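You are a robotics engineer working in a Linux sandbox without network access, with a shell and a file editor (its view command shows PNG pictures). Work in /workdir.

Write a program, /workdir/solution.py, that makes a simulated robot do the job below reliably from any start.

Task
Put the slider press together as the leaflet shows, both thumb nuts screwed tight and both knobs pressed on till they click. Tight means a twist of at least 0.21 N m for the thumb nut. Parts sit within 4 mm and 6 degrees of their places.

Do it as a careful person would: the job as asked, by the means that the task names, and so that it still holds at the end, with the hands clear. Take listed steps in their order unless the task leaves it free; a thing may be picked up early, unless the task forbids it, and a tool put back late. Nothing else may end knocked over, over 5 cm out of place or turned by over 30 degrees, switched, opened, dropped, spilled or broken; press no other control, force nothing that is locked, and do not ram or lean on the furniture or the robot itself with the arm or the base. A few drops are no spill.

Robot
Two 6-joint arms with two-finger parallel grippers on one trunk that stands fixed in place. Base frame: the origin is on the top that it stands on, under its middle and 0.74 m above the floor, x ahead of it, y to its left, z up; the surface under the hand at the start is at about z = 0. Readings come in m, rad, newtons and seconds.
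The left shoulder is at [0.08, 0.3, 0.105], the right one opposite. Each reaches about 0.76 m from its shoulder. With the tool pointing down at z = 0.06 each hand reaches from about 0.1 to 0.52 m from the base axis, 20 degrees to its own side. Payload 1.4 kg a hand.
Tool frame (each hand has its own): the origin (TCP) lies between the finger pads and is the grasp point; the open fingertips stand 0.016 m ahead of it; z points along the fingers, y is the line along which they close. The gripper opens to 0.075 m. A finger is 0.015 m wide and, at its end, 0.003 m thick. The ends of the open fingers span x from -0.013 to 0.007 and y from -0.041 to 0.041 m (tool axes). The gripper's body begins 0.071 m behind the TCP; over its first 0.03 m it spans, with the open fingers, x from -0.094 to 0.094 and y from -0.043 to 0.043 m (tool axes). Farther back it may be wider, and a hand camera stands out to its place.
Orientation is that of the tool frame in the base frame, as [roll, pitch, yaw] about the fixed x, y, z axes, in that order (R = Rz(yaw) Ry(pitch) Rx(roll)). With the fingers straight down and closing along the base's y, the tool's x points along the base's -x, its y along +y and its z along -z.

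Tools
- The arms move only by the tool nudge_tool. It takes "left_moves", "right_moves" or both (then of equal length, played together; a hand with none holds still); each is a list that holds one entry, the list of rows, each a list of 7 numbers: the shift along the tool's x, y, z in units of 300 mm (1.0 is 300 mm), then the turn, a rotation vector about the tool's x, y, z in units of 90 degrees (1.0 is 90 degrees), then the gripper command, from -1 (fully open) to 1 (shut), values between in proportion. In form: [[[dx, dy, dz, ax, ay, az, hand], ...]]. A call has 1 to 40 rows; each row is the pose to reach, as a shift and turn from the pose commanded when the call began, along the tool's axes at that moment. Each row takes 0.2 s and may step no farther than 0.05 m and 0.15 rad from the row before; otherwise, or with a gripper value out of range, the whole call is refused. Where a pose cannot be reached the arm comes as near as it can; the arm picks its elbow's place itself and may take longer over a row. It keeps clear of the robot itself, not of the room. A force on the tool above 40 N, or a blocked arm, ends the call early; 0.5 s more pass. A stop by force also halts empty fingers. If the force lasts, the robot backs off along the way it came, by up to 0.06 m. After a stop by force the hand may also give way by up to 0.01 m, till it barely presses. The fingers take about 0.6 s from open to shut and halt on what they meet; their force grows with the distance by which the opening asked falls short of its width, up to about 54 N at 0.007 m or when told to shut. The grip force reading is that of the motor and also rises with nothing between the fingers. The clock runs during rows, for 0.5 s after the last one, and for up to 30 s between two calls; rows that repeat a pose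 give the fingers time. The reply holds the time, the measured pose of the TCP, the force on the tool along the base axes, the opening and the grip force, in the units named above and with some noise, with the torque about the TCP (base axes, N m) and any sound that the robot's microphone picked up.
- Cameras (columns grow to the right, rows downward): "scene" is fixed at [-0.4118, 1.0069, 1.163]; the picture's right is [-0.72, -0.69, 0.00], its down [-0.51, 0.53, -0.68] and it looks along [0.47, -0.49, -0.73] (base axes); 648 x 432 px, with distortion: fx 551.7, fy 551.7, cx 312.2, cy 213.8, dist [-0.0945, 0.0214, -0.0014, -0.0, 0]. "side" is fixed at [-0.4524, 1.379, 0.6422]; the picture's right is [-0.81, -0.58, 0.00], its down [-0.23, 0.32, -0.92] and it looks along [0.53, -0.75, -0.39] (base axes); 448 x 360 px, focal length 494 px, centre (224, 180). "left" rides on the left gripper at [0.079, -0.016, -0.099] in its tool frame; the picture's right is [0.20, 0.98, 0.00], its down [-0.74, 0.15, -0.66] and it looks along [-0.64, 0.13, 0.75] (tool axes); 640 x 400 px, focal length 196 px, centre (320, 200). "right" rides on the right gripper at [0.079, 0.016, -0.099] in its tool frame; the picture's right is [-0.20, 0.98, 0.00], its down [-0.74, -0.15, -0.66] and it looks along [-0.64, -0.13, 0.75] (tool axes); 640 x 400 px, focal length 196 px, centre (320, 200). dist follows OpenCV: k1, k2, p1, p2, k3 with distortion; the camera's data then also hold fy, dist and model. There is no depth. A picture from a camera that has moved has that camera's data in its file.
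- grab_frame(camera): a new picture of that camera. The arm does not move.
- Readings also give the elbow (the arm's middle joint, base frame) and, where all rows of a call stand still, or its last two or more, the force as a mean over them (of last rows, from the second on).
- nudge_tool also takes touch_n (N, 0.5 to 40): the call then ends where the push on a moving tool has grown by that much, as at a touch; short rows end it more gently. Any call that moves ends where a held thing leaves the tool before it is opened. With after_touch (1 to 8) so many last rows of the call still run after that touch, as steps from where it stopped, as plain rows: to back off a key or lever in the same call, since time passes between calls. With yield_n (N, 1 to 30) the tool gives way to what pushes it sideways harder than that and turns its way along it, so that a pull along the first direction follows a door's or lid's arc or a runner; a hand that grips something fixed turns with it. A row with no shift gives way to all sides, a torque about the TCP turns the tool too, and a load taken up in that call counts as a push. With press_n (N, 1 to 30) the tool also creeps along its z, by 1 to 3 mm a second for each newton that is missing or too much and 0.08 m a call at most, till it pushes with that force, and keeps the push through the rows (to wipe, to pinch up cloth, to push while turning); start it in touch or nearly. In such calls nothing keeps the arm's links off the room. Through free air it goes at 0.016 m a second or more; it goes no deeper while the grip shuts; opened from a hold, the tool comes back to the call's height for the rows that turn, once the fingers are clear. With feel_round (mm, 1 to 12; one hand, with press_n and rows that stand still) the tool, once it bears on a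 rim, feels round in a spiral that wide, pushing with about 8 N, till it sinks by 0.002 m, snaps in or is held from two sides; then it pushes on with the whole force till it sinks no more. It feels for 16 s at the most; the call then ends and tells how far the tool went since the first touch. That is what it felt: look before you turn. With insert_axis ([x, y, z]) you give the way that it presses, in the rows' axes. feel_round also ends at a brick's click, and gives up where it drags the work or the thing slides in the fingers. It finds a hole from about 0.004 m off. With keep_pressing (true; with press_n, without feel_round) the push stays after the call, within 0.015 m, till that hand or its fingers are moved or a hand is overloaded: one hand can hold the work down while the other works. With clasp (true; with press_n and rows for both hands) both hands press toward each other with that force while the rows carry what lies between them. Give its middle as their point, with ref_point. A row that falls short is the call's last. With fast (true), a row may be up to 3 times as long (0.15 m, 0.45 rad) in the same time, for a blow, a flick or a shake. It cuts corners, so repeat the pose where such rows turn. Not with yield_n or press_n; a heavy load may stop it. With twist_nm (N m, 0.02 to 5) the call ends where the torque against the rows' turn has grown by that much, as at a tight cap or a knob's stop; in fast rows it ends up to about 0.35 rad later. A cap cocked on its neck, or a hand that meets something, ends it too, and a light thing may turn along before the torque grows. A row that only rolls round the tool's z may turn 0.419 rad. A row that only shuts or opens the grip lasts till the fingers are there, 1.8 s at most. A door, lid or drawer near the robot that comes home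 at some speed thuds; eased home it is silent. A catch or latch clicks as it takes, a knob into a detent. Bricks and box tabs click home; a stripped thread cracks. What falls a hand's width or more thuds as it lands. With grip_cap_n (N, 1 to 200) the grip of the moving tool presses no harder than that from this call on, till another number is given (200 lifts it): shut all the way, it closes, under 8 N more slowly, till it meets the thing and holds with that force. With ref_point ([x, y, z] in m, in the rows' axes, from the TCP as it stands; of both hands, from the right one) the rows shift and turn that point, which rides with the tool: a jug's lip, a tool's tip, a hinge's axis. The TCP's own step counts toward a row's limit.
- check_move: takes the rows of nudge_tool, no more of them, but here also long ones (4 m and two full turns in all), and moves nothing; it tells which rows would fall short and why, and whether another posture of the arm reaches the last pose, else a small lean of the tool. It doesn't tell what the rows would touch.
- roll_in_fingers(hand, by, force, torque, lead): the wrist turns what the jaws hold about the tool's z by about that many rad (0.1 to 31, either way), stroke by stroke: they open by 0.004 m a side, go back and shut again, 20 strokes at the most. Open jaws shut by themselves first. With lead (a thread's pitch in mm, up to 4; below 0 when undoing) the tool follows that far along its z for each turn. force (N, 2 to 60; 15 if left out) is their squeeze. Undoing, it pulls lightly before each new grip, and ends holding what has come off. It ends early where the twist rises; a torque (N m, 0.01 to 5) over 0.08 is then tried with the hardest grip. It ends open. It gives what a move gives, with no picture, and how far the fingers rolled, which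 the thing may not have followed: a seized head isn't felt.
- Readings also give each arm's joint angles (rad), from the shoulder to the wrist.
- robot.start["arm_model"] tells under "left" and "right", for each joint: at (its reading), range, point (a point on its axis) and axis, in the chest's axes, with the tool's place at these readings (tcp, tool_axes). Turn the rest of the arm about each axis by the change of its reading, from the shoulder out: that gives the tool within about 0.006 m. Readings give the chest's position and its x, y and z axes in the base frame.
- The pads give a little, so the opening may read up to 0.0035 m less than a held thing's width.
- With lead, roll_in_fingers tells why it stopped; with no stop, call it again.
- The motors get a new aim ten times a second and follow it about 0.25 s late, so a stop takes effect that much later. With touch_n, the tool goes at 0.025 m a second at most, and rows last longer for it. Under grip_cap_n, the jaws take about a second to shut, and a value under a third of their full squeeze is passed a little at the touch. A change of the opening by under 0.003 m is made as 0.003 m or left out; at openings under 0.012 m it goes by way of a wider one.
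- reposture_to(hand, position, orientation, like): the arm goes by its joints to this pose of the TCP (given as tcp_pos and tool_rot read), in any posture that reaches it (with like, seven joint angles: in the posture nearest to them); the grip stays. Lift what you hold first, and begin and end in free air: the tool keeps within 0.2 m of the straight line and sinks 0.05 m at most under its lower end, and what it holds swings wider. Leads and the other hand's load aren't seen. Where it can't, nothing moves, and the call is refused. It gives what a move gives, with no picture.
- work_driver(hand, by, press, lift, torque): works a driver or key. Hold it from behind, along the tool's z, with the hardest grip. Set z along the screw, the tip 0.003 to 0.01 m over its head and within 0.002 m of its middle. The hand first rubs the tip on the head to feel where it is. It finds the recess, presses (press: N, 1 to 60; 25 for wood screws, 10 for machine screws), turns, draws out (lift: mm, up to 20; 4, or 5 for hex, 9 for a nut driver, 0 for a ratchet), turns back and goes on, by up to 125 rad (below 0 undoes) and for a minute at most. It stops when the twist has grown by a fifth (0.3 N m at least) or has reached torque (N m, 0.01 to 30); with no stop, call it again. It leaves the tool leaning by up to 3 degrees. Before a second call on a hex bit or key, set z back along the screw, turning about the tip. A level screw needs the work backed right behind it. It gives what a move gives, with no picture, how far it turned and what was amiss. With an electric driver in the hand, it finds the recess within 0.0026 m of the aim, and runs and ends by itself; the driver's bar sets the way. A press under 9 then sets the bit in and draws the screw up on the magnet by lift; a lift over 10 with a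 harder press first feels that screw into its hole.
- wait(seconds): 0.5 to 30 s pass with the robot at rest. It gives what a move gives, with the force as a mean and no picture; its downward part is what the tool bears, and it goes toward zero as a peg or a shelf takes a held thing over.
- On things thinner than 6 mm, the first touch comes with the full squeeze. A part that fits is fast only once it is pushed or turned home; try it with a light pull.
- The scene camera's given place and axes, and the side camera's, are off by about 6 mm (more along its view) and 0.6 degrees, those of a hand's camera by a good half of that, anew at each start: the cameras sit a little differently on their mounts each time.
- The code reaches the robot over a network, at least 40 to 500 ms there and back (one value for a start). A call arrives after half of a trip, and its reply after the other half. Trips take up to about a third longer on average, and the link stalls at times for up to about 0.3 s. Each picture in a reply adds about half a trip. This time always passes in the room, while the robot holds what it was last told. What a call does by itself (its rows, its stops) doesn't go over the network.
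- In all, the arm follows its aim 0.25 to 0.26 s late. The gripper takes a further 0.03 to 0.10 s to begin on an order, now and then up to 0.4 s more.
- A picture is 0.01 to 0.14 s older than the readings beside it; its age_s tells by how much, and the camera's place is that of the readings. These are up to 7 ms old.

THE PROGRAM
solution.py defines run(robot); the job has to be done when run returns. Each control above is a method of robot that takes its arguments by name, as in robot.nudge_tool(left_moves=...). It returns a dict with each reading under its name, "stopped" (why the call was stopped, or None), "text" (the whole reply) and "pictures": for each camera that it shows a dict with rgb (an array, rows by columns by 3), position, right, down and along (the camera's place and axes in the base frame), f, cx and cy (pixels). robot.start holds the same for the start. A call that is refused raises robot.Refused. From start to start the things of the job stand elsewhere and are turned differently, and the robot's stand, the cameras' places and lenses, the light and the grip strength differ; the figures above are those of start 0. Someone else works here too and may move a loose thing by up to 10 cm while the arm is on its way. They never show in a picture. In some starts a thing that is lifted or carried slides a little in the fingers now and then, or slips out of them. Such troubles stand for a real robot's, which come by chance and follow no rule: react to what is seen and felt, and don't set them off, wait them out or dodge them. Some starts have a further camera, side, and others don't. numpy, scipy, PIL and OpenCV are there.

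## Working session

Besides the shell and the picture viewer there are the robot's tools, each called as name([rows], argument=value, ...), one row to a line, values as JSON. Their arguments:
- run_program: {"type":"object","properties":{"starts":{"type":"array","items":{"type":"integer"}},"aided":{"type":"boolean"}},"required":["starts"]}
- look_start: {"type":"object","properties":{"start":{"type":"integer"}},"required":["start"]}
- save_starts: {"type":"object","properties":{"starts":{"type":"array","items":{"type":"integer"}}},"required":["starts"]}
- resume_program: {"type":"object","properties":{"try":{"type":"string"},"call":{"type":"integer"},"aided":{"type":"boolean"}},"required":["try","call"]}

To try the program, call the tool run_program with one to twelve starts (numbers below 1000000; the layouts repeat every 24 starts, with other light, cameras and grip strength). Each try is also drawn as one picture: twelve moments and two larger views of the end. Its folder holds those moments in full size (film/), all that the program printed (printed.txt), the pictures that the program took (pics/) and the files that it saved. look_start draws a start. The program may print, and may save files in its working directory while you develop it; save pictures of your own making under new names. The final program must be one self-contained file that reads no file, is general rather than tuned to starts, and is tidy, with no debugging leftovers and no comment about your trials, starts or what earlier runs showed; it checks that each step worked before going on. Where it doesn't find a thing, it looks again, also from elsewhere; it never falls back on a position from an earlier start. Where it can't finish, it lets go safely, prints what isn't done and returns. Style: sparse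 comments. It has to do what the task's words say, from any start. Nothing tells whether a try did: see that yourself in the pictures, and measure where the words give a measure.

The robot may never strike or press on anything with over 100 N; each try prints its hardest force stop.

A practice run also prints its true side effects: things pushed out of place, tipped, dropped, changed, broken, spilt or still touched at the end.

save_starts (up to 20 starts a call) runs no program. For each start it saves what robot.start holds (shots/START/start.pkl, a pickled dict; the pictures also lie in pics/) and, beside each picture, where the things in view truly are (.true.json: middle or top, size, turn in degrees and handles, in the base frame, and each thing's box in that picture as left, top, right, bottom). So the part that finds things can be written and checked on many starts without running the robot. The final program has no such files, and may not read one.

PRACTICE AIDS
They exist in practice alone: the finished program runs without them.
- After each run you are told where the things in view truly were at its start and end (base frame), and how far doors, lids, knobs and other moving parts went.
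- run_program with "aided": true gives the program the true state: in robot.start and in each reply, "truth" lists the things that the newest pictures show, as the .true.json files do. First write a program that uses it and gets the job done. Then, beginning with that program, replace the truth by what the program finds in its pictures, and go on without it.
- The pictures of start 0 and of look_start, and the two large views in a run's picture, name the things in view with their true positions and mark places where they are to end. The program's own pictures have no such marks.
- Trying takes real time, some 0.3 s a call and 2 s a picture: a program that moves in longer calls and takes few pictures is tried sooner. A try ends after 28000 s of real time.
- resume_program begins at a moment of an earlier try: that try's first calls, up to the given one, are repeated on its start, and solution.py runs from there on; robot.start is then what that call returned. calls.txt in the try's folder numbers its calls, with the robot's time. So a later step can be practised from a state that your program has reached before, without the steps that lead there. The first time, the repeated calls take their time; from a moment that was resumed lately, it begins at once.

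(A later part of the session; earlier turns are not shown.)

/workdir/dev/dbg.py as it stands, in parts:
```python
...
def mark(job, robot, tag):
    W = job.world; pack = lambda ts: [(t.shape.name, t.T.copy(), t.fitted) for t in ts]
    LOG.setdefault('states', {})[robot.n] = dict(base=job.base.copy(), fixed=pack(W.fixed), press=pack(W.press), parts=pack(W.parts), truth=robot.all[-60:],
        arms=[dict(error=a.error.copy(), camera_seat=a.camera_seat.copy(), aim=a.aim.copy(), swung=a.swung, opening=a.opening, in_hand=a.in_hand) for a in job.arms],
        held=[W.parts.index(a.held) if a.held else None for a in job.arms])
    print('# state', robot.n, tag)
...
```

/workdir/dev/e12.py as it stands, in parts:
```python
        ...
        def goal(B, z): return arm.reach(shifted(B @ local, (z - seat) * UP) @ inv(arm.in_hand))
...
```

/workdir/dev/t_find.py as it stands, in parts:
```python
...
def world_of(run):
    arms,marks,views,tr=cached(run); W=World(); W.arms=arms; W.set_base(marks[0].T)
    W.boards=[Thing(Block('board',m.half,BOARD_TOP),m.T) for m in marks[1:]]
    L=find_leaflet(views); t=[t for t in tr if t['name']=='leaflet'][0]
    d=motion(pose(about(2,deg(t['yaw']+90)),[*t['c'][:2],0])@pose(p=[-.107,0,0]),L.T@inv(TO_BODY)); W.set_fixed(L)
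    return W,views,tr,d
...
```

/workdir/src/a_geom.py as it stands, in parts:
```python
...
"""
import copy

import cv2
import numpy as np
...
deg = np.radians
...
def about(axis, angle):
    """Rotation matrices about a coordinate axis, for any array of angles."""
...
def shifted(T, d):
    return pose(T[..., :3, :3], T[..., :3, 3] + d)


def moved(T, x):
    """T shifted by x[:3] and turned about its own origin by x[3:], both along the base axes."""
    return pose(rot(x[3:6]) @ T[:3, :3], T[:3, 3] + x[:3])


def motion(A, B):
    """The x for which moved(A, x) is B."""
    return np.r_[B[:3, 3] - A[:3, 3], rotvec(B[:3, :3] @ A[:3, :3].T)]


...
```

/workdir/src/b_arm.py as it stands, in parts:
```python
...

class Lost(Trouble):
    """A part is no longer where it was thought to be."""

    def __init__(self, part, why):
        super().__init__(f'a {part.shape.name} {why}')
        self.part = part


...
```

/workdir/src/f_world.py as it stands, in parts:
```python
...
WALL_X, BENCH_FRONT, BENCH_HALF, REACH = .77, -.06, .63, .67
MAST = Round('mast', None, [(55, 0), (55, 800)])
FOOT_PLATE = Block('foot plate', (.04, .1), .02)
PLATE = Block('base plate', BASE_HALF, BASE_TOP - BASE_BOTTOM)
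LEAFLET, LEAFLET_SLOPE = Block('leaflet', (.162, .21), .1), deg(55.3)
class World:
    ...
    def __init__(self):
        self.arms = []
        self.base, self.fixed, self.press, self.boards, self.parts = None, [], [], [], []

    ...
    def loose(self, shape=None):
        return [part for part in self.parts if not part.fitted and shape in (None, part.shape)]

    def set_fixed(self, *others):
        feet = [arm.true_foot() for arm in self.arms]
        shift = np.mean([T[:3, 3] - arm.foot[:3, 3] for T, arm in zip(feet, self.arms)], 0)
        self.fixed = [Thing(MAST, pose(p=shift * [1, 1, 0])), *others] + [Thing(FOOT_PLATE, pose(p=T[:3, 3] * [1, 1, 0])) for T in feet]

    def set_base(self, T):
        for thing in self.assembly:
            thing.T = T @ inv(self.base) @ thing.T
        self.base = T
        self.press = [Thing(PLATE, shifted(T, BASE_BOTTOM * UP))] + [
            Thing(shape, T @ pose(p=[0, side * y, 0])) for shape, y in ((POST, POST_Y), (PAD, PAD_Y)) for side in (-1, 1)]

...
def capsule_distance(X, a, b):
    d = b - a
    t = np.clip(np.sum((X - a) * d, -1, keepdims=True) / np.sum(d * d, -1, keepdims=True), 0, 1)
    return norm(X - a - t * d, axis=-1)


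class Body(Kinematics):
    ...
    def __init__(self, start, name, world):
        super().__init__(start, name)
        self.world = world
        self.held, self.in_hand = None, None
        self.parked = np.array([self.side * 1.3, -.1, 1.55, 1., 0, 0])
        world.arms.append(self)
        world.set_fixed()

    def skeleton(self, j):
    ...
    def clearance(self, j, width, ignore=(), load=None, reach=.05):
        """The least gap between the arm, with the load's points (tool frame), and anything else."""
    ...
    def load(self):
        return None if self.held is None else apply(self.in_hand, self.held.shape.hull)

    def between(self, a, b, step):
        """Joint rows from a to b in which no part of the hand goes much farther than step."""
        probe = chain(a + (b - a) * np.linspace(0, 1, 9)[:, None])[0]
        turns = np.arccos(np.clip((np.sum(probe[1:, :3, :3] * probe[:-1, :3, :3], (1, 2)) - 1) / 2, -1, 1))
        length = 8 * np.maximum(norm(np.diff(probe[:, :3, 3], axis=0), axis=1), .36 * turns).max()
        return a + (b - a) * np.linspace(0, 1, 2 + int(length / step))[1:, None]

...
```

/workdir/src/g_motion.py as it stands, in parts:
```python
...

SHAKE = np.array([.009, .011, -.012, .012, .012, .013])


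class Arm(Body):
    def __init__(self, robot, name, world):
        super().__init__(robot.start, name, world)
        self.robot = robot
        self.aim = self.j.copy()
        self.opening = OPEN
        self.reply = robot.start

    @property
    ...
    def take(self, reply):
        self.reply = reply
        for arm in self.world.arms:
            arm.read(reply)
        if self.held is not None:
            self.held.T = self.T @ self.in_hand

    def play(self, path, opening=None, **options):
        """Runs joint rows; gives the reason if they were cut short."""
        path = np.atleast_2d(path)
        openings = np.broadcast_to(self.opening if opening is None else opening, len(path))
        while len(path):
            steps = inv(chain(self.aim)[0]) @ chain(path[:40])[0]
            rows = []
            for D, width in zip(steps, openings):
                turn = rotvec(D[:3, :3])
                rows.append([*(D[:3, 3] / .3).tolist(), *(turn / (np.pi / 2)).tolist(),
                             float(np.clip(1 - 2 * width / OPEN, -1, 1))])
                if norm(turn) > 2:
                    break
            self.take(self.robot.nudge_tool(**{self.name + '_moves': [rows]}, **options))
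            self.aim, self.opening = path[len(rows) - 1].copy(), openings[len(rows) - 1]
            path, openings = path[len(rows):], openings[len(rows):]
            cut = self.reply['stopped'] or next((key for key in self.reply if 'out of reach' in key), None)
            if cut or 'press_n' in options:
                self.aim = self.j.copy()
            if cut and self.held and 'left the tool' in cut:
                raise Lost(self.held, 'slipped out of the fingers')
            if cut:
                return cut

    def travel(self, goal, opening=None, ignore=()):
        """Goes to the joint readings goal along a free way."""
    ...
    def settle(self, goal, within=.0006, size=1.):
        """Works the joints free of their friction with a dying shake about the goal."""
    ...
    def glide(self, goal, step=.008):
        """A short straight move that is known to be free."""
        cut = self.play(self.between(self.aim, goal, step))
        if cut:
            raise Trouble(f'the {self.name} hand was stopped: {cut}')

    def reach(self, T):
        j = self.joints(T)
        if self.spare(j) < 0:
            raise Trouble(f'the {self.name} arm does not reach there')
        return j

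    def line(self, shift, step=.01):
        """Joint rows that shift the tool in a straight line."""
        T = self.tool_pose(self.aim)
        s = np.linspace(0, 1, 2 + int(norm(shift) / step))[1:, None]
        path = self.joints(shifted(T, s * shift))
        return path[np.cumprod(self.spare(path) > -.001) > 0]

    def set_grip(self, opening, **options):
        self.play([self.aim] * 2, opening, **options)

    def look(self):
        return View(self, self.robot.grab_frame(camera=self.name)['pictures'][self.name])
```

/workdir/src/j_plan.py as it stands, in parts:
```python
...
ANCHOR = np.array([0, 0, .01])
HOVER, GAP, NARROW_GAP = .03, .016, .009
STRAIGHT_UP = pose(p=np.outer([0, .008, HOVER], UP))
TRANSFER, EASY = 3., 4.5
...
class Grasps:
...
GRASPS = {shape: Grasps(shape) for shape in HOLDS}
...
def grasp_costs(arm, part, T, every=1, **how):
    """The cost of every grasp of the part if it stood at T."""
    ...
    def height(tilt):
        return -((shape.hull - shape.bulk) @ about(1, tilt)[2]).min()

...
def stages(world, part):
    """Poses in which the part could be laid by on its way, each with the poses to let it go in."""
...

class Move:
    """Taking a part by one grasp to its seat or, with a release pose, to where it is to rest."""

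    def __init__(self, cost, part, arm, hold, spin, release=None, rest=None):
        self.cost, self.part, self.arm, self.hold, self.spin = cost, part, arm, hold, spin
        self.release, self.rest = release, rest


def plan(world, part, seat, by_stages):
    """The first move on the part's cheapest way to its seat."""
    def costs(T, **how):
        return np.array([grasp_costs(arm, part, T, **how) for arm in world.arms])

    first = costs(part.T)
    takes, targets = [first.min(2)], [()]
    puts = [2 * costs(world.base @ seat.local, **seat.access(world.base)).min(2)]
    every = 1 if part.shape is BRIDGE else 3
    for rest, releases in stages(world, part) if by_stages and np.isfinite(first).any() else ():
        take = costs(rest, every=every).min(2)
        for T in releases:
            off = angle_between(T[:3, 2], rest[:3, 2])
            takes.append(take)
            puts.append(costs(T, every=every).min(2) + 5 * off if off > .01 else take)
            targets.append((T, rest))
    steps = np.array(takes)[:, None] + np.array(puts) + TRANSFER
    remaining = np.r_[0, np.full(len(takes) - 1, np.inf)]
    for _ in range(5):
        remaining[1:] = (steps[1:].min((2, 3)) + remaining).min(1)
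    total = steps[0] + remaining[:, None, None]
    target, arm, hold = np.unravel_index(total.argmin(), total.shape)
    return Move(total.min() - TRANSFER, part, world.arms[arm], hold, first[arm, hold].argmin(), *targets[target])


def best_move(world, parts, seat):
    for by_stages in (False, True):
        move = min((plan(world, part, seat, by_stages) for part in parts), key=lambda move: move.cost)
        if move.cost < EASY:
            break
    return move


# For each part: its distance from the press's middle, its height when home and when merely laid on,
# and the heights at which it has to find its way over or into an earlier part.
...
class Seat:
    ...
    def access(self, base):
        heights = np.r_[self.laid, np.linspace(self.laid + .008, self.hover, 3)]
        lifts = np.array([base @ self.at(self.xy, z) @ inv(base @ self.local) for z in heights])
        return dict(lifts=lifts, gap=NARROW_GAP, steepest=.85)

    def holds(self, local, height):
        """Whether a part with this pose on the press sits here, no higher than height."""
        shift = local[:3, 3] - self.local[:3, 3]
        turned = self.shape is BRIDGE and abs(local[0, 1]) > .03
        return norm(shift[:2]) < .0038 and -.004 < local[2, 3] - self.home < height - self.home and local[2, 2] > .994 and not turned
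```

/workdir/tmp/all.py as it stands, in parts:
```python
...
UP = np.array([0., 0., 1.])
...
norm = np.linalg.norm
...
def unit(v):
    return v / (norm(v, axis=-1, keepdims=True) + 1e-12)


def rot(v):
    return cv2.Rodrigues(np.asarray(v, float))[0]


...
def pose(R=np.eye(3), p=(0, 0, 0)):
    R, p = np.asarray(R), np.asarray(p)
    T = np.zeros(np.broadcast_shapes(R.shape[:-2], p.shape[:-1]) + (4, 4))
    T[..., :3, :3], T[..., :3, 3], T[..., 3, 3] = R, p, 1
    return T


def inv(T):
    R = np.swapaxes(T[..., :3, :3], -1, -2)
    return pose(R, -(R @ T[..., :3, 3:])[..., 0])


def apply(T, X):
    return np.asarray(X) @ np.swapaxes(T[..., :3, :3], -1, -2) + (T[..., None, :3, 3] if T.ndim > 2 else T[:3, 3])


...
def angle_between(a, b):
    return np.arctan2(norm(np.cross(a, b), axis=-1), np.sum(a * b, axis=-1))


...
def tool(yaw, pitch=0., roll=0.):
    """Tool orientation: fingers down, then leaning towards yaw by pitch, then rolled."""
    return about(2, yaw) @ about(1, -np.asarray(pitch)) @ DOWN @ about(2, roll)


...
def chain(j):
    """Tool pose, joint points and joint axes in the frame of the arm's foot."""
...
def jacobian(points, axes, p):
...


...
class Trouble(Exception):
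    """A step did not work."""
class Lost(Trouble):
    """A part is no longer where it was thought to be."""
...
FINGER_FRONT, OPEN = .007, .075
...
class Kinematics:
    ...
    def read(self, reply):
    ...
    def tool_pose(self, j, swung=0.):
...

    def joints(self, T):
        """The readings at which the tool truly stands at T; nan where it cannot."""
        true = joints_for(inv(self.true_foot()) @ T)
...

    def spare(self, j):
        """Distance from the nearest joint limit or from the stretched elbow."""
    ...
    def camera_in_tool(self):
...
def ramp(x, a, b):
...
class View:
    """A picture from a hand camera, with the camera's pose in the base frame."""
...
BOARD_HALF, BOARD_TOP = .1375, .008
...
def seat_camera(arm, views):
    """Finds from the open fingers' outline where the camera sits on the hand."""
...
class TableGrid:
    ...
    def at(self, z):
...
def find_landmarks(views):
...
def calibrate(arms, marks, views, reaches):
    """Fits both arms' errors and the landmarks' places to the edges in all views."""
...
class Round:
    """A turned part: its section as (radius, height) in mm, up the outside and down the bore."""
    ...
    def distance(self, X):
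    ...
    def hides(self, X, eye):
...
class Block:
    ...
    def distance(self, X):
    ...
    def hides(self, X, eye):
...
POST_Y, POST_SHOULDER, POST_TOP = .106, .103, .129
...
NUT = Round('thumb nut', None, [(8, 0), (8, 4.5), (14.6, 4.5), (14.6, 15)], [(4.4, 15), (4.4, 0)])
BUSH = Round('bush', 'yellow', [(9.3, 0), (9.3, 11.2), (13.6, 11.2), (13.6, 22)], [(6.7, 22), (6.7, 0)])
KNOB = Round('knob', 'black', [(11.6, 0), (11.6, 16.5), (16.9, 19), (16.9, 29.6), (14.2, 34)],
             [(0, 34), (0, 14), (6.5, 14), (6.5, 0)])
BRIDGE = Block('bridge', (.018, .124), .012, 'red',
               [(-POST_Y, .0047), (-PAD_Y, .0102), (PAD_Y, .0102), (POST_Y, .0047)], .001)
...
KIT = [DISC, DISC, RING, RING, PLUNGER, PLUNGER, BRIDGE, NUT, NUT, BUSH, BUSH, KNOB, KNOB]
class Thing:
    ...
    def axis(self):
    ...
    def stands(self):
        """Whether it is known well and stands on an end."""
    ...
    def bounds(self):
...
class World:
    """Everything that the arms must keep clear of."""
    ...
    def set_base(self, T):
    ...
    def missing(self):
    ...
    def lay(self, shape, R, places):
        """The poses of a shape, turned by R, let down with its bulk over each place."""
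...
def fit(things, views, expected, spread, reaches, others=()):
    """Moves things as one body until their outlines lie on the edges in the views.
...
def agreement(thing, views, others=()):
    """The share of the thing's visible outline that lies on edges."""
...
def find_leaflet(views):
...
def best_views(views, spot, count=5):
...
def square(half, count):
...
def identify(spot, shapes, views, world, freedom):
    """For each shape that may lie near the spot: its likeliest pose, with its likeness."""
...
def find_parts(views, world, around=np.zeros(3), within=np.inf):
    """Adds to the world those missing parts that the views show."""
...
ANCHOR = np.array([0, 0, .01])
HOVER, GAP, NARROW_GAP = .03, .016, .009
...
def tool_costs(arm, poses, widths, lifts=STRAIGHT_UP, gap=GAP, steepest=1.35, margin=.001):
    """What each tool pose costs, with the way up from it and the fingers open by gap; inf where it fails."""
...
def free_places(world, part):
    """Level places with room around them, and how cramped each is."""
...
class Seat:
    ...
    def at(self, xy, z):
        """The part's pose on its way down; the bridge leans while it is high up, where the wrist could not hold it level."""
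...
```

View /workdir/tmp/a.png

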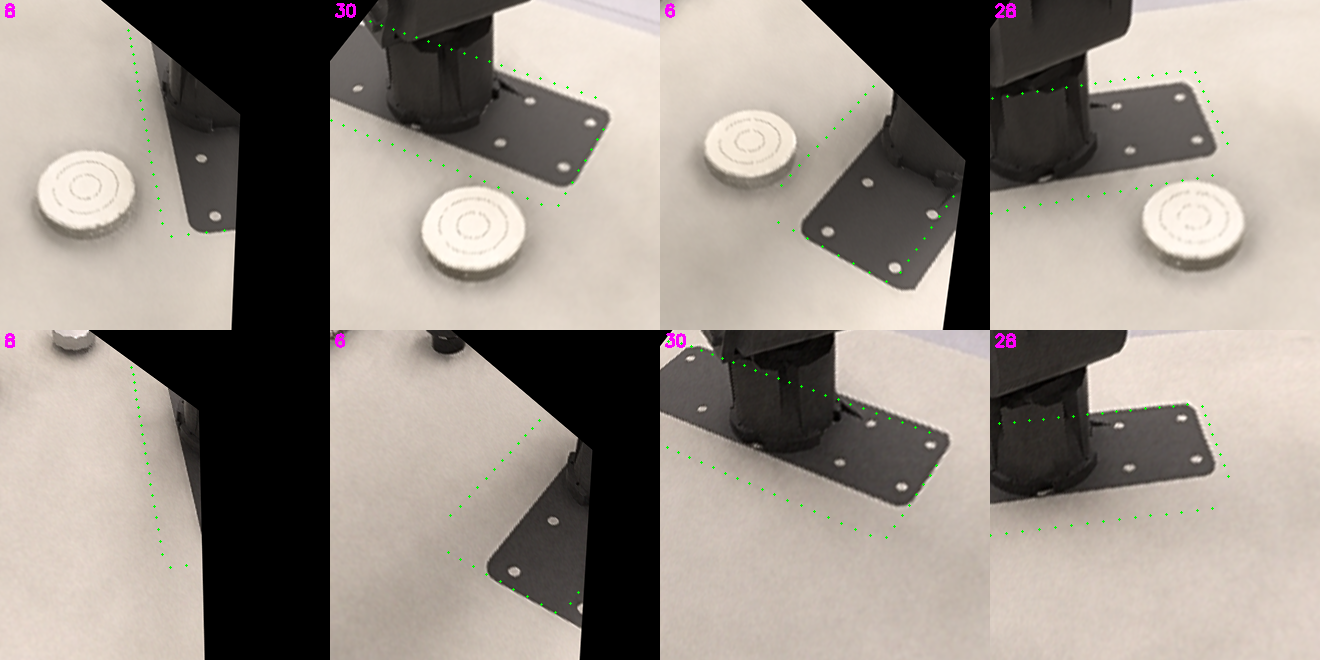

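```bash
cd /workdir; python3 - <<'EOF'
s=open('src/f_world.py').read()
a=s.index('    def set_fixed'); b=s.index('    def set_base')
s=s[:a]+s[b:]
s=s.replace("        world.set_fixed()\n","").replace("FOOT_PLATE = Block('foot plate', (.04, .1), .02)\n","")
s=s.replace("MAST = Round('mast', None, [(55, 0), (55, 800)])","MAST = Thing(Round('mast', None, [(55, 0), (55, 800)]), np.eye(4))")
s=s.replace("self.base, self.fixed, self.press, self.boards, self.parts = None, [], [], [], []","self.base, self.fixed, self.press, self.boards, self.parts = None, [MAST], [], [], []")
open('src/f_world.py','w').write(s)
s=open('dev/t_find.py').read()
s=s.replace("W.set_fixed(L)","W.fixed.append(L)")
open('dev/t_find.py','w').write(s)

s=open('src/j_plan.py').read()
a=s.index('class Move'); b=s.index('# For each part: its distance')
s=s[:a]+'''class Move:
    """Taking a part by one grasp to its seat or, with a release pose, to where it is to rest."""

    def __init__(self, cost, part, arm, hold, spin, gap, release=None, rest=None):
        self.cost, self.part, self.arm, self.release, self.rest = cost, part, arm, release, rest
        self.grasp, self.width = GRASPS[part.shape].poses[hold, spin], GRASPS[part.shape].width[hold]
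        self.opening = min(self.width + gap, OPEN)


def plan(world, part, seat, by_stages, gap):
    """The first move on the part's cheapest way to its seat or, without one, to any free place."""
    def costs(T, **how):
        return np.array([grasp_costs(arm, part, T, **how) for arm in world.arms])

    first = costs(part.T, gap=gap)
    takes, targets = [first.min(2)], [()]
    puts = [2 * costs(world.base @ seat.local, **seat.access(world.base)).min(2) if seat else takes[0] + np.inf]
    every = 1 if part.shape is BRIDGE else 3
    for rest, releases in stages(world, part) if by_stages and np.isfinite(first).any() else ():
        take = costs(rest, every=every).min(2)
        for T in releases:
            off = angle_between(T[:3, 2], rest[:3, 2])
            takes.append(take)
            puts.append(costs(T, every=every).min(2) + 5 * off if off > .01 else take)
            targets.append((T, rest))
    steps = np.array(takes)[:, None] + np.array(puts) + TRANSFER
    remaining = np.r_[0, np.full(len(takes) - 1, np.inf if seat else 0)]
    for _ in range(5 if seat else 0):
        remaining[1:] = (steps[1:].min((2, 3)) + remaining).min(1)
    total = steps[0] + remaining[:, None, None]
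    target, arm, hold = np.unravel_index(total.argmin(), total.shape)
    return Move(total.min() - TRANSFER, part, world.arms[arm], hold, first[arm, hold].argmin(), gap, *targets[target])


def best_move(world, seat):
    """The next move towards filling the seat, if need be one that clears a neighbour away."""
    parts = world.loose(seat.shape)
    for by_stages, gap, enough in ((False, GAP, EASY), (True, GAP, np.inf), (True, NARROW_GAP, np.inf)):
        move = min((plan(world, part, seat, by_stages, gap) for part in parts), key=lambda move: move.cost)
        if move.cost < enough:
            return move
    hemmed = parts + [Thing(seat.shape, world.base @ seat.local)]
    gaps = {other: min(part.distance(other.centre) for part in hemmed if part is not other) - other.size for other in world.loose()}
    for other in sorted(gaps, key=gaps.get)[:3]:
        move = plan(world, other, None, True, NARROW_GAP)
        if gaps[other] < .08 and move.cost < np.inf:
            return move
    raise Trouble(f'no hand can take a {seat.shape.name} to the press')


def vantages(world, spot, rng, count=3, tries=500):
    """Arms and their joints for close views of a spot from different sides."""
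    options = []
    for arm in world.arms:
        R = tool(rng.uniform(-np.pi, np.pi, tries), rng.uniform(-.4, .8, tries))
        ahead = rng.uniform([0, -.03, .13], [.04, .03, .26], (tries, 3))
        T = pose(R, spot - np.sum(R * ahead[:, None], -1))
        j = arm.joints(T)
        good = np.nonzero((arm.spare(j) > .05) & (T[:, 2, 3] > SAFE_HEIGHT) & (np.abs(j[:, 4]) < .9))[0]
        for k in good[arm.clearance(j[good], OPEN) > .025] if len(good) else ():
            eye = apply(T[k], arm.camera_in_tool()[:3, 3])
            hidden = sum(thing.hides(spot + square(.012, 2) + .01 * UP, eye).mean() for thing in world.things
                         if thing.distance(spot) > .015 and capsule_distance(thing.middle, eye, spot) < thing.size)
            options.append([4 * norm(eye - spot) + 2 * hidden + norm(arm.foot[:3, 3] - spot), unit(eye - spot), arm, j[k]])
    for _ in range(count if options else 0):
        _, way, arm, j = min(options, key=lambda option: option[0])
        yield arm, j
        for option in options:
            option[0] += 1.5 * ramp(angle_between(option[1], way), .9, 0) + .3 * (option[2] is not arm)


'''+s[b:]
s=s.replace("HOVER, GAP, NARROW_GAP = .03, .016, .009\n","HOVER, SAFE_HEIGHT, GAP, NARROW_GAP = .03, .145, .016, .009\n")
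s=s.replace('''    def holds(self, local, height):
        """Whether a part with this pose on the press sits here, no higher than height."""
        shift = local[:3, 3] - self.local[:3, 3]
        turned = self.shape is BRIDGE and abs(local[0, 1]) > .03
        return norm(shift[:2]) < .0038 and -.004 < local[2, 3] - self.home < height - self.home and local[2, 2] > .994 and not turned
''','''    def holds(self, local):
        """Whether a part with this pose on the press has been laid on here."""
        askew = local[2, 2] < np.cos(.09) or self.shape is BRIDGE and abs(local[0, 1]) > .03
        return norm(local[:2, 3] - self.xy) < .004 and self.home - .003 < local[2, 3] < self.laid + .0025 and not askew
''')
open('src/j_plan.py','w').write(s)

s=open('src/g_motion.py').read()
s=s.replace('''        if self.held is not None:
            self.held.T = self.T @ self.in_hand
''','''        self.sounds += str(reply.get('heard') or '')
        if self.held is not None:
            self.held.T = self.T @ self.in_hand
            if 'left the tool' in (reply.get('stopped') or '') or self.width < self.held_width - .006:
                part, self.held, self.aim = self.held, None, self.j.copy()
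                raise Lost(part, 'slipped out of the fingers')
''')
s=s.replace('''            cut = self.reply['stopped'] or next((key for key in self.reply if 'out of reach' in key), None)
            if cut or 'press_n' in options:
                self.aim = self.j.copy()
            if cut and self.held and 'left the tool' in cut:
                raise Lost(self.held, 'slipped out of the fingers')
            if cut:
                return cut
''','''            cut = self.reply['stopped'] or next((key for key in self.reply if 'out of reach' in key), None)
            if cut:
                self.aim = self.j.copy()
                return cut
''')
s=s.replace('''        self.opening = OPEN
        self.reply = robot.start
''','''        self.opening, self.held_width = OPEN, 0.
        self.reply, self.sounds = robot.start, \'\'
''')
a=s.index('    def set_grip')
s=s[:a]+'''    def lift(self, height, step=.01):
        """Goes up by height, backing along the fingers where it cannot go straight."""
        top = self.tool_pose(self.aim)[2, 3] + height
        for slant in (0, 1):
            T = self.tool_pose(self.aim)
            way = unit(UP - 3 * slant * T[:3, 2])
            path = self.line(way * (top - T[2, 3]) / way[2], step) if top > T[2, 3] + .002 else []
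            if len(path) and (not slant or self.clearance(path, self.width, load=self.load()).min() > .002):
                self.play(path)

    def outlook(self, T, width):
        """Joints for a pose that stands back from T, above the loose parts, and overlooks its grasp point."""
        for lean in (0, .2, .4):
            for back in (.11, .07, .15):
                outward = unit((T[:3, 3] - self.foot[:3, 3]) * [1, 1, 0])
                U = pose(rot(lean * np.cross(outward, UP)) @ T[:3, :3], T[:3, 3]) @ pose(p=-back * UP)
                U[2, 3] = max(U[2, 3], SAFE_HEIGHT)
                j, ahead = self.joints(U), apply(inv(U), T[:3, 3])
                if -.03 < ahead[0] < .055 and self.spare(j) > .03 and self.clearance(j, width, load=self.load())[0] > .012:
                    return j

    def lower(self, goal, top, bottom):
        """Goes down through the joints goal(height), wiggling a little so that nothing sticks."""
        heights = np.linspace(top, bottom, 2 + int(abs(top - bottom) / .001))
        return self.play([goal(z) + .5 * SHAKE * (-1) ** k for k, z in enumerate(heights)] + [goal(bottom)])

    def bear_down(self, j, force):
        """Pushes the held part straight down from the joints j, aiming each soft joint beyond them by its share."""
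        T, points, axes = chain(j)
        aim = j - force * jacobian(points, axes, apply(T, self.in_hand[:3, 3]))[2] / STIFFNESS
        return self.play([*self.between(self.aim, aim, .003), aim, aim])

    def set_grip(self, opening):
        self.play([self.aim] * 2, opening)

    def release(self, gap):
        self.held = None
        self.set_grip(min(self.width + gap, OPEN))

    def look(self):
        reply = self.robot.grab_frame(camera=self.name)
        self.take(reply)
        return View(self, reply['pictures'][self.name])
'''
s=s.replace("SHAKE = np.array([.009, .011, -.012, .012, .012, .013])\n","SHAKE = np.array([.009, .011, -.012, .012, .012, .013])\nSTIFFNESS = np.array([80., 80, 80, 10, 10, 10])\n")
open('src/g_motion.py','w').write(s)
EOF
python3 - <<'EOF'
import pickle
L=pickle.load(open('/workdir/runs/020_start25/log.pkl','rb'))
g=[c for c in L['calls'] if c[0]=='grab_frame'][0]; print([k for k in g[2]]); print(g[2]['text'][:300])
c=[c for c in L['calls'] if c[2].get('heard')][0]; print(repr(c[2]['heard']), [k for k in c[2]])
EOF
```

```text
['stopped', 'text', 'taken', 'truth']
taken
'snap' ['stopped', 'text', 'time', 'left_tcp_pos', 'left_tool_rot', 'left_ft_force', 'left_mean force', 'left_torque', 'left_grip_width', 'left_grip_force', 'left_joint angles', 'left_elbow', 'right_tcp_pos', 'right_tool_rot', 'right_ft_force', 'right_mean force', 'right_torque', 'right_grip_width', 'right_grip_force', 'right_joint angles', 'right_elbow', "left joints allow a turn about the tool's z of", 'chest position', 'chest axes', 'heard', 'truth']
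```

```bash
cd /workdir; python3 - <<'EOF'
s=open('src/g_motion.py').read()
s=s.replace('''        reply = self.robot.grab_frame(camera=self.name)
        self.take(reply)
        return View(self, reply['pictures'][self.name])
''','''        return View(self, self.robot.grab_frame(camera=self.name)['pictures'][self.name])
''')
open('src/g_motion.py','w').write(s)
EOF
cat > src/m_look.py <<'EOF'


# ---------------------------------------------------------------- looking

# Survey poses about each arm's foot: bearing, distance, height, pitch and roll.
SURVEY = ([(a, .31, .185, .15, 85) for a in (95, 60, 25, -10, -45)] + [(-74, .28, .185, .15, 0)]
          + [(a, .38, .21, .3, 0) for a in (-55, -15, 25)] + [(a, .31, .185, .15, -85) for a in (-55, -20, 15, 50)]
          + [(a, .38, .21, .3, 0) for a in (60, 95)])
SEEN = .35


class Observer:
    """Keeps the world up to date with the hand cameras."""

    def __init__(self, robot):
        self.world = World()
        self.arms = [Arm(robot, name, self.world) for name in ('left', 'right')]
        self.rng, self.surveys = np.random.default_rng(1), 0

    def park(self, keep=None):
        for arm in self.arms:
            if arm is not keep and np.abs(arm.j - arm.parked).max() > .1:
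                arm.lift(SAFE_HEIGHT - arm.T[2, 3])
                arm.travel(arm.parked)

    def sweep(self):
        """Views of the whole bench; each later sweep takes them from somewhat other places."""
        views, again = [], min(self.surveys, 1)
        for arm in self.arms:
            self.park(arm)
            arm.lift(SAFE_HEIGHT - arm.T[2, 3])
            for bearing, r, z, pitch, roll in SURVEY:
                a = deg(bearing + again * self.rng.uniform(-15, 15)) * arm.side
                R = tool(a, pitch + .15 * again, deg(roll) * arm.side)
                j = arm.joints(arm.foot @ pose(R, [r * np.cos(a), r * np.sin(a), z + .015 * again]))
                if arm.spare(j) > 0 and arm.clearance(j, OPEN)[0] > .01:
                    arm.travel(j, OPEN)
                    views.append(arm.look())
            seat_camera(arm, [view for view in views if view.arm is arm])
        self.surveys += 1
        return views

    def survey(self):
        """Calibrates the arms and finds the press, the boards, the leaflet and the loose parts."""
        world = self.world
        for _ in range(3):
            views = self.sweep()
            marks = find_landmarks(views)
            if marks and marks[0].colour == 'red':
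                break
        else:
            raise Trouble('the press base is nowhere to be seen')
        calibrate(self.arms, marks, views, (30, 20, 12, 6, 3, 3))
        world.set_base(marks[0].T)
        world.boards = [Thing(Block('board', mark.half, BOARD_TOP), mark.T) for mark in marks[1:]]
        leaflet = find_leaflet(views)
        world.fixed = [MAST, leaflet] if leaflet else world.fixed
        world.parts = [part for part in world.parts if part.fitted]
        find_parts(views, world)
        for part in world.loose():
            if not part.stands and part.shape is not BRIDGE and part in world.parts:
                self.inspect(part)

    def inspect(self, part):
        """Looks from several sides at where a part was thought to be, and takes what lies there from these views."""
        world, views, spot = self.world, [], part.centre
        for arm in self.arms:
            arm.lift(SAFE_HEIGHT - arm.T[2, 3])
        for arm, j in vantages(world, spot, self.rng):
            self.park(arm)
            arm.travel(j, OPEN)
            views.append(arm.look())
        world.parts.remove(part)
        for other in world.loose():
            near = [view for view in best_views(views, other.centre) if norm(view.eye - other.centre) < .35]
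            if len(near) > 1 and not self.still_there(Thing(other.shape, other.T), near, other):
                world.parts.remove(other)
        world.parts += [found for found in identify(spot, [part.shape], views, world, 2) if found.likeness > .85]
        find_parts(views, world, spot, .2)

    def still_there(self, part, views, itself=None):
        """Fits a part that lies still to the views, and tells whether they show it."""
        others, was = [thing for thing in self.world.things if thing is not itself], part.centre
        flat = abs(part.axis[2]) > .9999
        spread = [.004, .004, .0004 if flat else .0015, *[.005 if flat else .04] * 2, .04]
        fit([part], views, pose(p=was), spread, (6, 3, 2), others)
        return agreement(part, views, others) > SEEN and norm(part.centre - was) < .012

    def measure_held(self, view):
        """Finds the held part in the fingers, where it may have slid and turned."""
        arm, trials = view.arm, []
        others = [thing for thing in self.world.things if thing is not arm.held]
        slides = [(0, 0, 0)] + [(x, z, turn) for x in (-.005, 0, .005) for z in (-.005, 0, .005) for turn in (-.2, 0, .2)]
        for x, z, turn in slides:
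            part = Thing(arm.held.shape, arm.T @ pose(about(1, turn), ANCHOR + [x, 0, z]) @ pose(p=-ANCHOR) @ arm.in_hand)
            fit([part], [view], arm.T @ pose(p=ANCHOR + [x, 0, z]), [.002, .0003, .002, .006, .06, .02], (6, 3, 2), others)
            trials.append((agreement(part, [view], others), part))
            if trials[0][0] > .6:
                break
        share, part = max(trials, key=lambda trial: trial[0])
        if share < SEEN:
            arm.set_grip(0)
            raise Trouble(f'the {part.shape.name} cannot be made out in the fingers')
        arm.held.T, arm.in_hand = part.T, inv(arm.T) @ part.T

    def measure_press(self, view, without=None):
        """The press's pose as this view has it."""
        pieces = [Thing(thing.shape, thing.T) for thing in self.world.assembly if thing is not without]
        others = pieces + [without] * bool(without)
        press = fit(pieces, [view], self.world.base, [.002, .002, .001, .005, .005, .01], (6, 3, 2), others)
        if agreement(pieces[0], [view], others) < .2:
            raise Astray('the press is not where it was')
        return press

    def sight(self, arm):
        """Measures the held part and the press in one picture; gives the press's pose and the part's on it."""
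        view = arm.look()
        self.measure_held(view)
        press = self.measure_press(view, arm.held)
        return press, inv(press) @ arm.held.T

    def locate(self, part, view):
        """The pose on the press of a part that has been let go there; None if the view does not show it."""
        press = self.measure_press(view, part)
        others = [Thing(thing.shape, press @ inv(self.world.base) @ thing.T) for thing in self.world.assembly if thing is not part]
        probe = Thing(part.shape, press @ inv(self.world.base) @ part.T)
        fit([probe], [view], pose(p=probe.T[:3, 3]), [.002, .002, .0015, .02, .02, .02], (5, 3, 2), others)
        return inv(press) @ probe.T if agreement(probe, [view], others) > SEEN else None
EOF
rm src/m_job.py; cat > src/n_job.py <<'EOF'


# ---------------------------------------------------------------- the job

LEAD, TIGHT_TWIST = .00125, .34
NUDGES = np.array([[0, 0], [0, 0], [1, 0], [-1, 0], [0, 1], [0, -1]]) * .0012


class Job(Observer):
    def __init__(self, robot):
        super().__init__(robot)
        self.seats = [Seat(shape, 1 if KIT.index(shape) == k else -1) for k, shape in enumerate(KIT)]

    def work(self):
        for arm in self.arms:
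            arm.lift(.04, .03)
        for _ in range(2):
            self.survey()
            if not self.world.missing():
                break
        # Of each pair, the seat farther from the shoulders comes first.
        self.seats.sort(key=lambda seat: (KIT.index(seat.shape), abs((self.world.base @ seat.local)[1, 3])))
        for seat in self.seats:
            self.fill(seat)

    def fill(self, seat):
        failures = 0
        for _ in range(24):
            try:
                self.advance(seat)
            except Trouble as trouble:
                failures += 1
                print(f'{seat.name}: {trouble}')
                if failures > 8:
                    break
                self.recover(trouble, failures)
            if seat.done:
                return
        raise Trouble(f'the {seat.name} could not be fitted')

    def advance(self, seat):
        """Does the next thing that the seat needs."""
        world = self.world
        if seat.part is None:
            seat.part = next((part for part in world.loose(seat.shape) if seat.holds(inv(world.base) @ part.T)), None)
        if seat.part is not None:
            seat.part.fitted = True
            if seat.shape is NUT:
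                self.tighten(seat)
            elif seat.shape in (BUSH, KNOB):
                self.press_home(seat)
            seat.done = True
        elif not world.loose(seat.shape):
            raise Astray(f'no {seat.shape.name} has been found')
        else:
            move = best_move(world, seat)
            self.pick(move)
            if move.release is None:
                self.insert(move.arm, seat)
            else:
                self.put_down(move.arm, [(move.rest, [move.release])])

    def recover(self, trouble, failures):
        for arm in self.arms:
            try:
                self.empty(arm)
            except Lost as lost:
                trouble = lost
        if isinstance(trouble, Lost) and trouble.part in self.world.parts:
            trouble.part.fitted = False
            for seat in self.seats:
                if seat.part is trouble.part:
                    seat.part = None
            self.inspect(trouble.part)
        if isinstance(trouble, Astray) or self.world.missing() or failures % 4 == 0:
            self.survey()

    def empty(self, arm):
        """Takes a hand out of where it is and lays by what it holds."""
        if arm.held is None:
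            arm.release(NARROW_GAP)
            arm.lift(max(HOVER, SAFE_HEIGHT - arm.T[2, 3]))
        elif arm.held.fitted:
            arm.release(NARROW_GAP)
            arm.lift(HOVER)
        else:
            self.lift_clear(arm)
            self.put_down(arm, [])

    # ------------------------------------------------------------ taking and putting

    def close_on(self, move):
        """Looks at the part from afar and from close by, then grips it."""
        arm, part = move.arm, move.part
        self.park(arm)
        for close in (False, True):
            T = part.T @ move.grasp
            j = arm.reach(shifted(T, HOVER * UP)) if close else arm.outlook(T, move.opening)
            if j is not None:
                arm.travel(j, move.opening)
                if not self.still_there(part, [arm.look()]):
                    raise Lost(part, 'is not where it was')
        T = part.T @ move.grasp
        arm.settle(arm.reach(shifted(T, HOVER * UP)), .002)
        arm.glide(arm.reach(shifted(T, .002 * UP)))
        arm.settle(arm.reach(T), .0008, .6)
        arm.set_grip(0)
        if not -.005 < arm.width - move.width < .004:
            arm.set_grip(move.opening)
            raise Lost(part, 'was missed by the fingers')
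        offset = motion(inv(move.grasp), inv(arm.T) @ part.T)
        arm.held, arm.held_width = part, arm.width
        arm.in_hand = moved(inv(move.grasp), offset * [1, 0, 1, 0, 1, 0])

    def lift_clear(self, arm):
        """Lifts the held part off whatever it stands on or in."""
        part = arm.held
        around = [thing.bounds[1][2] for thing in self.world.assembly
                  if thing.distance(apply(part.T, part.shape.hull)).min() < .008]
        arm.lift(max([HOVER] + [top + .006 - part.bounds[0][2] for top in around]))

    def pick(self, move):
        self.close_on(move)
        self.lift_clear(move.arm)
        self.measure_held(move.arm.look())

    def best_spin(self, arm, T, **how):
        """The turn about its axis with which the held part is best taken to T; None if there is none."""
        spins = GRASPS[arm.held.shape].spins
        cost = tool_costs(arm, T @ spins @ inv(arm.in_hand), arm.width, margin=-.0005, **how)
        return spins[cost.argmin()] if cost.min() < np.inf else None

    def put_down(self, arm, choices):
        """Lays the held part by as planned or, failing that, in the first way that works."""
        world, part = self.world, arm.held
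        places, cramped = free_places(world, part)
        places = places[np.argsort(cramped + 3 * norm(places - part.centre, axis=1))[:60:6]]
        as_held = [(T, [T]) for T in world.lay(part.shape, part.T[:3, :3], places)]
        for rest, releases in itertools.chain(choices, stages(world, part), as_held):
            spin = self.best_spin(arm, releases[0])
            if spin is not None:
                break
        else:
            raise Trouble(f'there is no room to lay the {part.shape.name} down')

        def goal(z):
            return arm.reach(shifted(releases[0] @ spin, z * UP) @ inv(arm.in_hand))

        arm.travel(goal(HOVER))
        self.measure_held(arm.look())
        arm.glide(goal(.005))
        arm.lower(goal, .005, -.0015)
        arm.release(GAP)
        part.T = rest
        arm.lift(max(HOVER, part.bounds[1][2] + .025 - arm.T[2, 3]))
        if part.shape is not BRIDGE and min(rest[2, 2], releases[0][2, 2]) < .999:
            self.inspect(part)

    # ------------------------------------------------------------ fitting

    def insert(self, arm, seat):
        """Lays the held part on its seat, checking at each place where it could hang up."""
        world, part = self.world, arm.held
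        spin = self.best_spin(arm, world.base @ seat.local, **seat.access(world.base))
        if spin is None:
            raise Trouble(f'the {part.shape.name} sits badly in the fingers')
        press, xy = world.base, seat.xy

        def goal(z):
            return arm.reach(press @ seat.at(xy, z) @ spin @ inv(arm.in_hand))

        j = arm.outlook(arm.tool_pose(goal(seat.hover)), arm.width) if seat.hover < POST_TOP else None
        if j is not None:
            arm.travel(j)
            self.sight(arm)
        arm.travel(goal(seat.hover))
        press, local = self.sight(arm)
        for gate, meets in seat.gates:
            for nudge in NUDGES:
                xy = self.middle_of(meets, seat) + nudge
                for _ in range(3):
                    arm.glide(goal(gate + .004), .003)
                    arm.settle(goal(gate + .004), .0005, .7)
                    press, local = self.sight(arm)
                    ends = part.shape.hull[[0, -1]] * [1, 1, 0]
                    if norm((apply(local, ends) - apply(seat.at(xy, gate + .004) @ spin, ends))[:, :2], axis=1).max() < .0008:
                        break
                depth = max(gate - .008, seat.laid - .003)
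                arm.lower(goal, gate + .004, depth)
                press, local = self.sight(arm)
                if local[2, 3] < gate - .0022:
                    break
            else:
                raise Trouble(f'the {part.shape.name} hangs up')
        xy = seat.xy if seat.shape is BUSH else xy
        for nudge in NUDGES:
            if local[2, 3] < seat.laid + .002:
                break
            xy = xy + nudge
            arm.lower(goal, local[2, 3] + .003 * nudge.any(), seat.laid - .003)
            press, local = self.sight(arm)
            xy = xy - nudge
        else:
            raise Trouble(f'the {part.shape.name} does not go down')
        arm.glide(goal(local[2, 3]))
        part.T = world.base @ pose(about(2, np.arctan2(local[1, 0], local[0, 0])), [*local[:2, 3], seat.laid])
        self.leave(arm, part, seat)

    def middle_of(self, shape, seat):
        """Where on the press the earlier part of that shape on the seat's side stands."""
        for other in self.seats:
            if other.shape is shape and other.side == seat.side:
                return apply(inv(self.world.base), other.part.T[:3, 3])[:2]
        return seat.xy

    def leave(self, arm, part, seat):
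        """Lets go of a part on the press and checks that it sits on its seat; gives its height."""
        expected = inv(self.world.base) @ part.T
        arm.release(NARROW_GAP)
        part.T = self.world.base @ expected
        arm.lift(max(HOVER, part.bounds[1][2] + .025 - arm.T[2, 3]))
        local = self.locate(part, arm.look())
        if local is None or not seat.holds(local):
            raise Lost(part, 'does not sit on its seat')
        part.T = self.world.base @ pose(about(2, np.arctan2(local[1, 0], local[0, 0])), [*local[:2, 3], expected[2, 3]])
        seat.part, part.fitted = part, True
        return local[2, 3]

    def holds_on_seat(self, seat):
        """The costs of all grasps on the seated part that also suit it when it is home: by arm, hold and spin."""
        part, world = seat.part, self.world
        home = shifted(part.T, (seat.home - part.T[2, 3]) * UP)
        lifts = pose(p=np.outer([0, .008, part.T[2, 3] - seat.home + HOVER], UP))
        return np.array([grasp_costs(arm, part, home, lifts=lifts, gap=NARROW_GAP, steepest=.75) for arm in world.arms])

    def tighten(self, seat):
        """Screws the nut down stroke by stroke until the twist says that it is tight."""
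        part, costs, grasps = seat.part, self.holds_on_seat(seat), GRASPS[NUT]
        free = np.isfinite(costs)
        runs = np.cumprod([np.roll(free, k, 2) for k in range(14)], 0).sum(0)
        choice = np.where(runs > 2, runs - 12 * np.abs(grasps.pitch)[:, None] - 5 * grasps.cost[:, None], -np.inf)
        if choice.max() == -np.inf:
            raise Trouble('no hand can turn the nut')
        side, hold, spin = np.unravel_index(choice.argmax(), choice.shape)
        arm, span = self.arms[side], deg(10) * (runs[side, hold, spin] - 1)
        self.close_on(Move(0, part, arm, hold, spin, NARROW_GAP))
        press, local = self.sight(arm)
        arm.held, z, opening = None, local[2, 3] - .001, arm.width + NARROW_GAP
        facing, turns = np.arctan2(local[1, 0], local[0, 0]), np.linspace(0, span, 2 + int(span / .12))

        def goal(turn):
            height = max(z - LEAD * turn / (2 * np.pi), seat.home - .001)
            return arm.reach(press @ pose(about(2, facing - turn), [*seat.xy, height]) @ inv(arm.in_hand))

        def twist():
            return arm.reply[arm.name + '_torque'][2]

        idle = []
        for _ in range(int(12 * 2 * np.pi / span)):
            arm.glide(goal(0))
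            arm.set_grip(0)
            if arm.width < .02:
                raise Lost(part, 'is no longer on its stud')
            if arm.play([goal(turn) for turn in turns], twist_nm=.3) is None:
                idle.append(twist())
                turn = span
            else:
                turn = -motion(arm.tool_pose(goal(0)), arm.T)[5]
                while turn < span + .1 and twist() - np.median(idle or [.1]) < TIGHT_TWIST:
                    turn += .035
                    arm.play([goal(turn)] * 3)
                if turn < span + .1:
                    break
            arm.set_grip(opening)
            arm.play([goal(t) for t in turns[turns < turn][::-1]])
            z -= LEAD * turn / (2 * np.pi)
        else:
            raise Lost(part, 'does not take on its stud')
        arm.aim = arm.j.copy()
        part.T = self.world.base @ pose(p=[*seat.xy, seat.home])
        if self.leave(arm, part, seat) > seat.home + .002:
            raise Trouble('the nut is stiff before it is down')

    def press_home(self, seat):
        """Pushes the bush down to its flange, or the knob until it clicks."""
        part, costs = seat.part, self.holds_on_seat(seat)
        if costs.min() == np.inf:
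            raise Trouble(f'no hand can push the {part.shape.name}')
        side, hold, spin = np.unravel_index(costs.argmin(), costs.shape)
        arm = self.arms[side]
        self.close_on(Move(0, part, arm, hold, spin, NARROW_GAP))
        press, local = self.sight(arm)
        xy, facing = seat.xy if part.shape is BUSH else local[:2, 3], np.arctan2(local[1, 0], local[0, 0])

        def goal(z):
            return arm.reach(press @ pose(about(2, facing), [*xy, z]) @ inv(arm.in_hand))

        def height():
            return apply(inv(press), part.T[:3, 3])[2]

        arm.sounds = ''
        for forces in ((8, 14, 20, 25, 25), (15, 25, 30, 34, 34)):
            arm.lower(goal, height(), height() - .003)
            for force in forces:
                if 'snap' in arm.sounds or arm.bear_down(goal(height()), force):
                    break
            arm.glide(goal(seat.home), .005)
            press, local = self.sight(arm)
            home = 'snap' in arm.sounds or part.shape is BUSH and local[2, 3] < seat.home + .0015
            if home:
                break
        part.T = self.world.base @ pose(p=[*xy, seat.home if home else local[2, 3]])
        self.leave(arm, part, seat)
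        if not home:
            raise Trouble(f'the {part.shape.name} has not gone home')

    def finish(self):
        """Leaves both hands empty and clear of the press."""
        for arm in self.arms:
            try:
                if arm.held is not None:
                    self.empty(arm)
            except Trouble as trouble:
                print(trouble)
        self.park()


def run(robot):
    job = Job(robot)
    for step in (job.work, job.finish):
        try:
            step()
        except Trouble as trouble:
            print(f'Stopped: {trouble}.')
    undone = [seat.name for seat in job.seats if not seat.done]
    print('Not done: ' + ', '.join(undone) + '.' if undone else 'The press is together.')
EOF
python3 - <<'EOF'
s=open('/workdir/src/b_arm.py').read()
s=s.replace('''class Lost(Trouble):''','''class Astray(Trouble):
    """The bench is not as it was thought to be."""


class Lost(Trouble):''')
open('/workdir/src/b_arm.py','w').write(s)
s=open('/workdir/src/a_geom.py').read()
s=s.replace("import copy\n","import copy\nimport itertools\n")
open('/workdir/src/a_geom.py','w').write(s)
s=open('/workdir/src/m_look.py').read()
s=s.replace("world.parts += [found for found in identify(spot, [part.shape], views, world, 2) if found.likeness > .85]","""if part.shape is not BRIDGE:
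            world.parts += [found for found in identify(spot, [part.shape], views, world, 2) if found.likeness > .85]""")
open('/workdir/src/m_look.py','w').write(s)
EOF
cat dev/build.py
```

```text
import glob,sys
src=''.join(open(f).read() for f in sorted(glob.glob('/workdir/src/[a-y]_*.py')))
for f in sys.argv[1:]: src+='\n\n'+open(f).read()
open('/workdir/solution.py','w').write(src); compile(src,'s','exec'); print(len(src.splitlines()),'lines')
```

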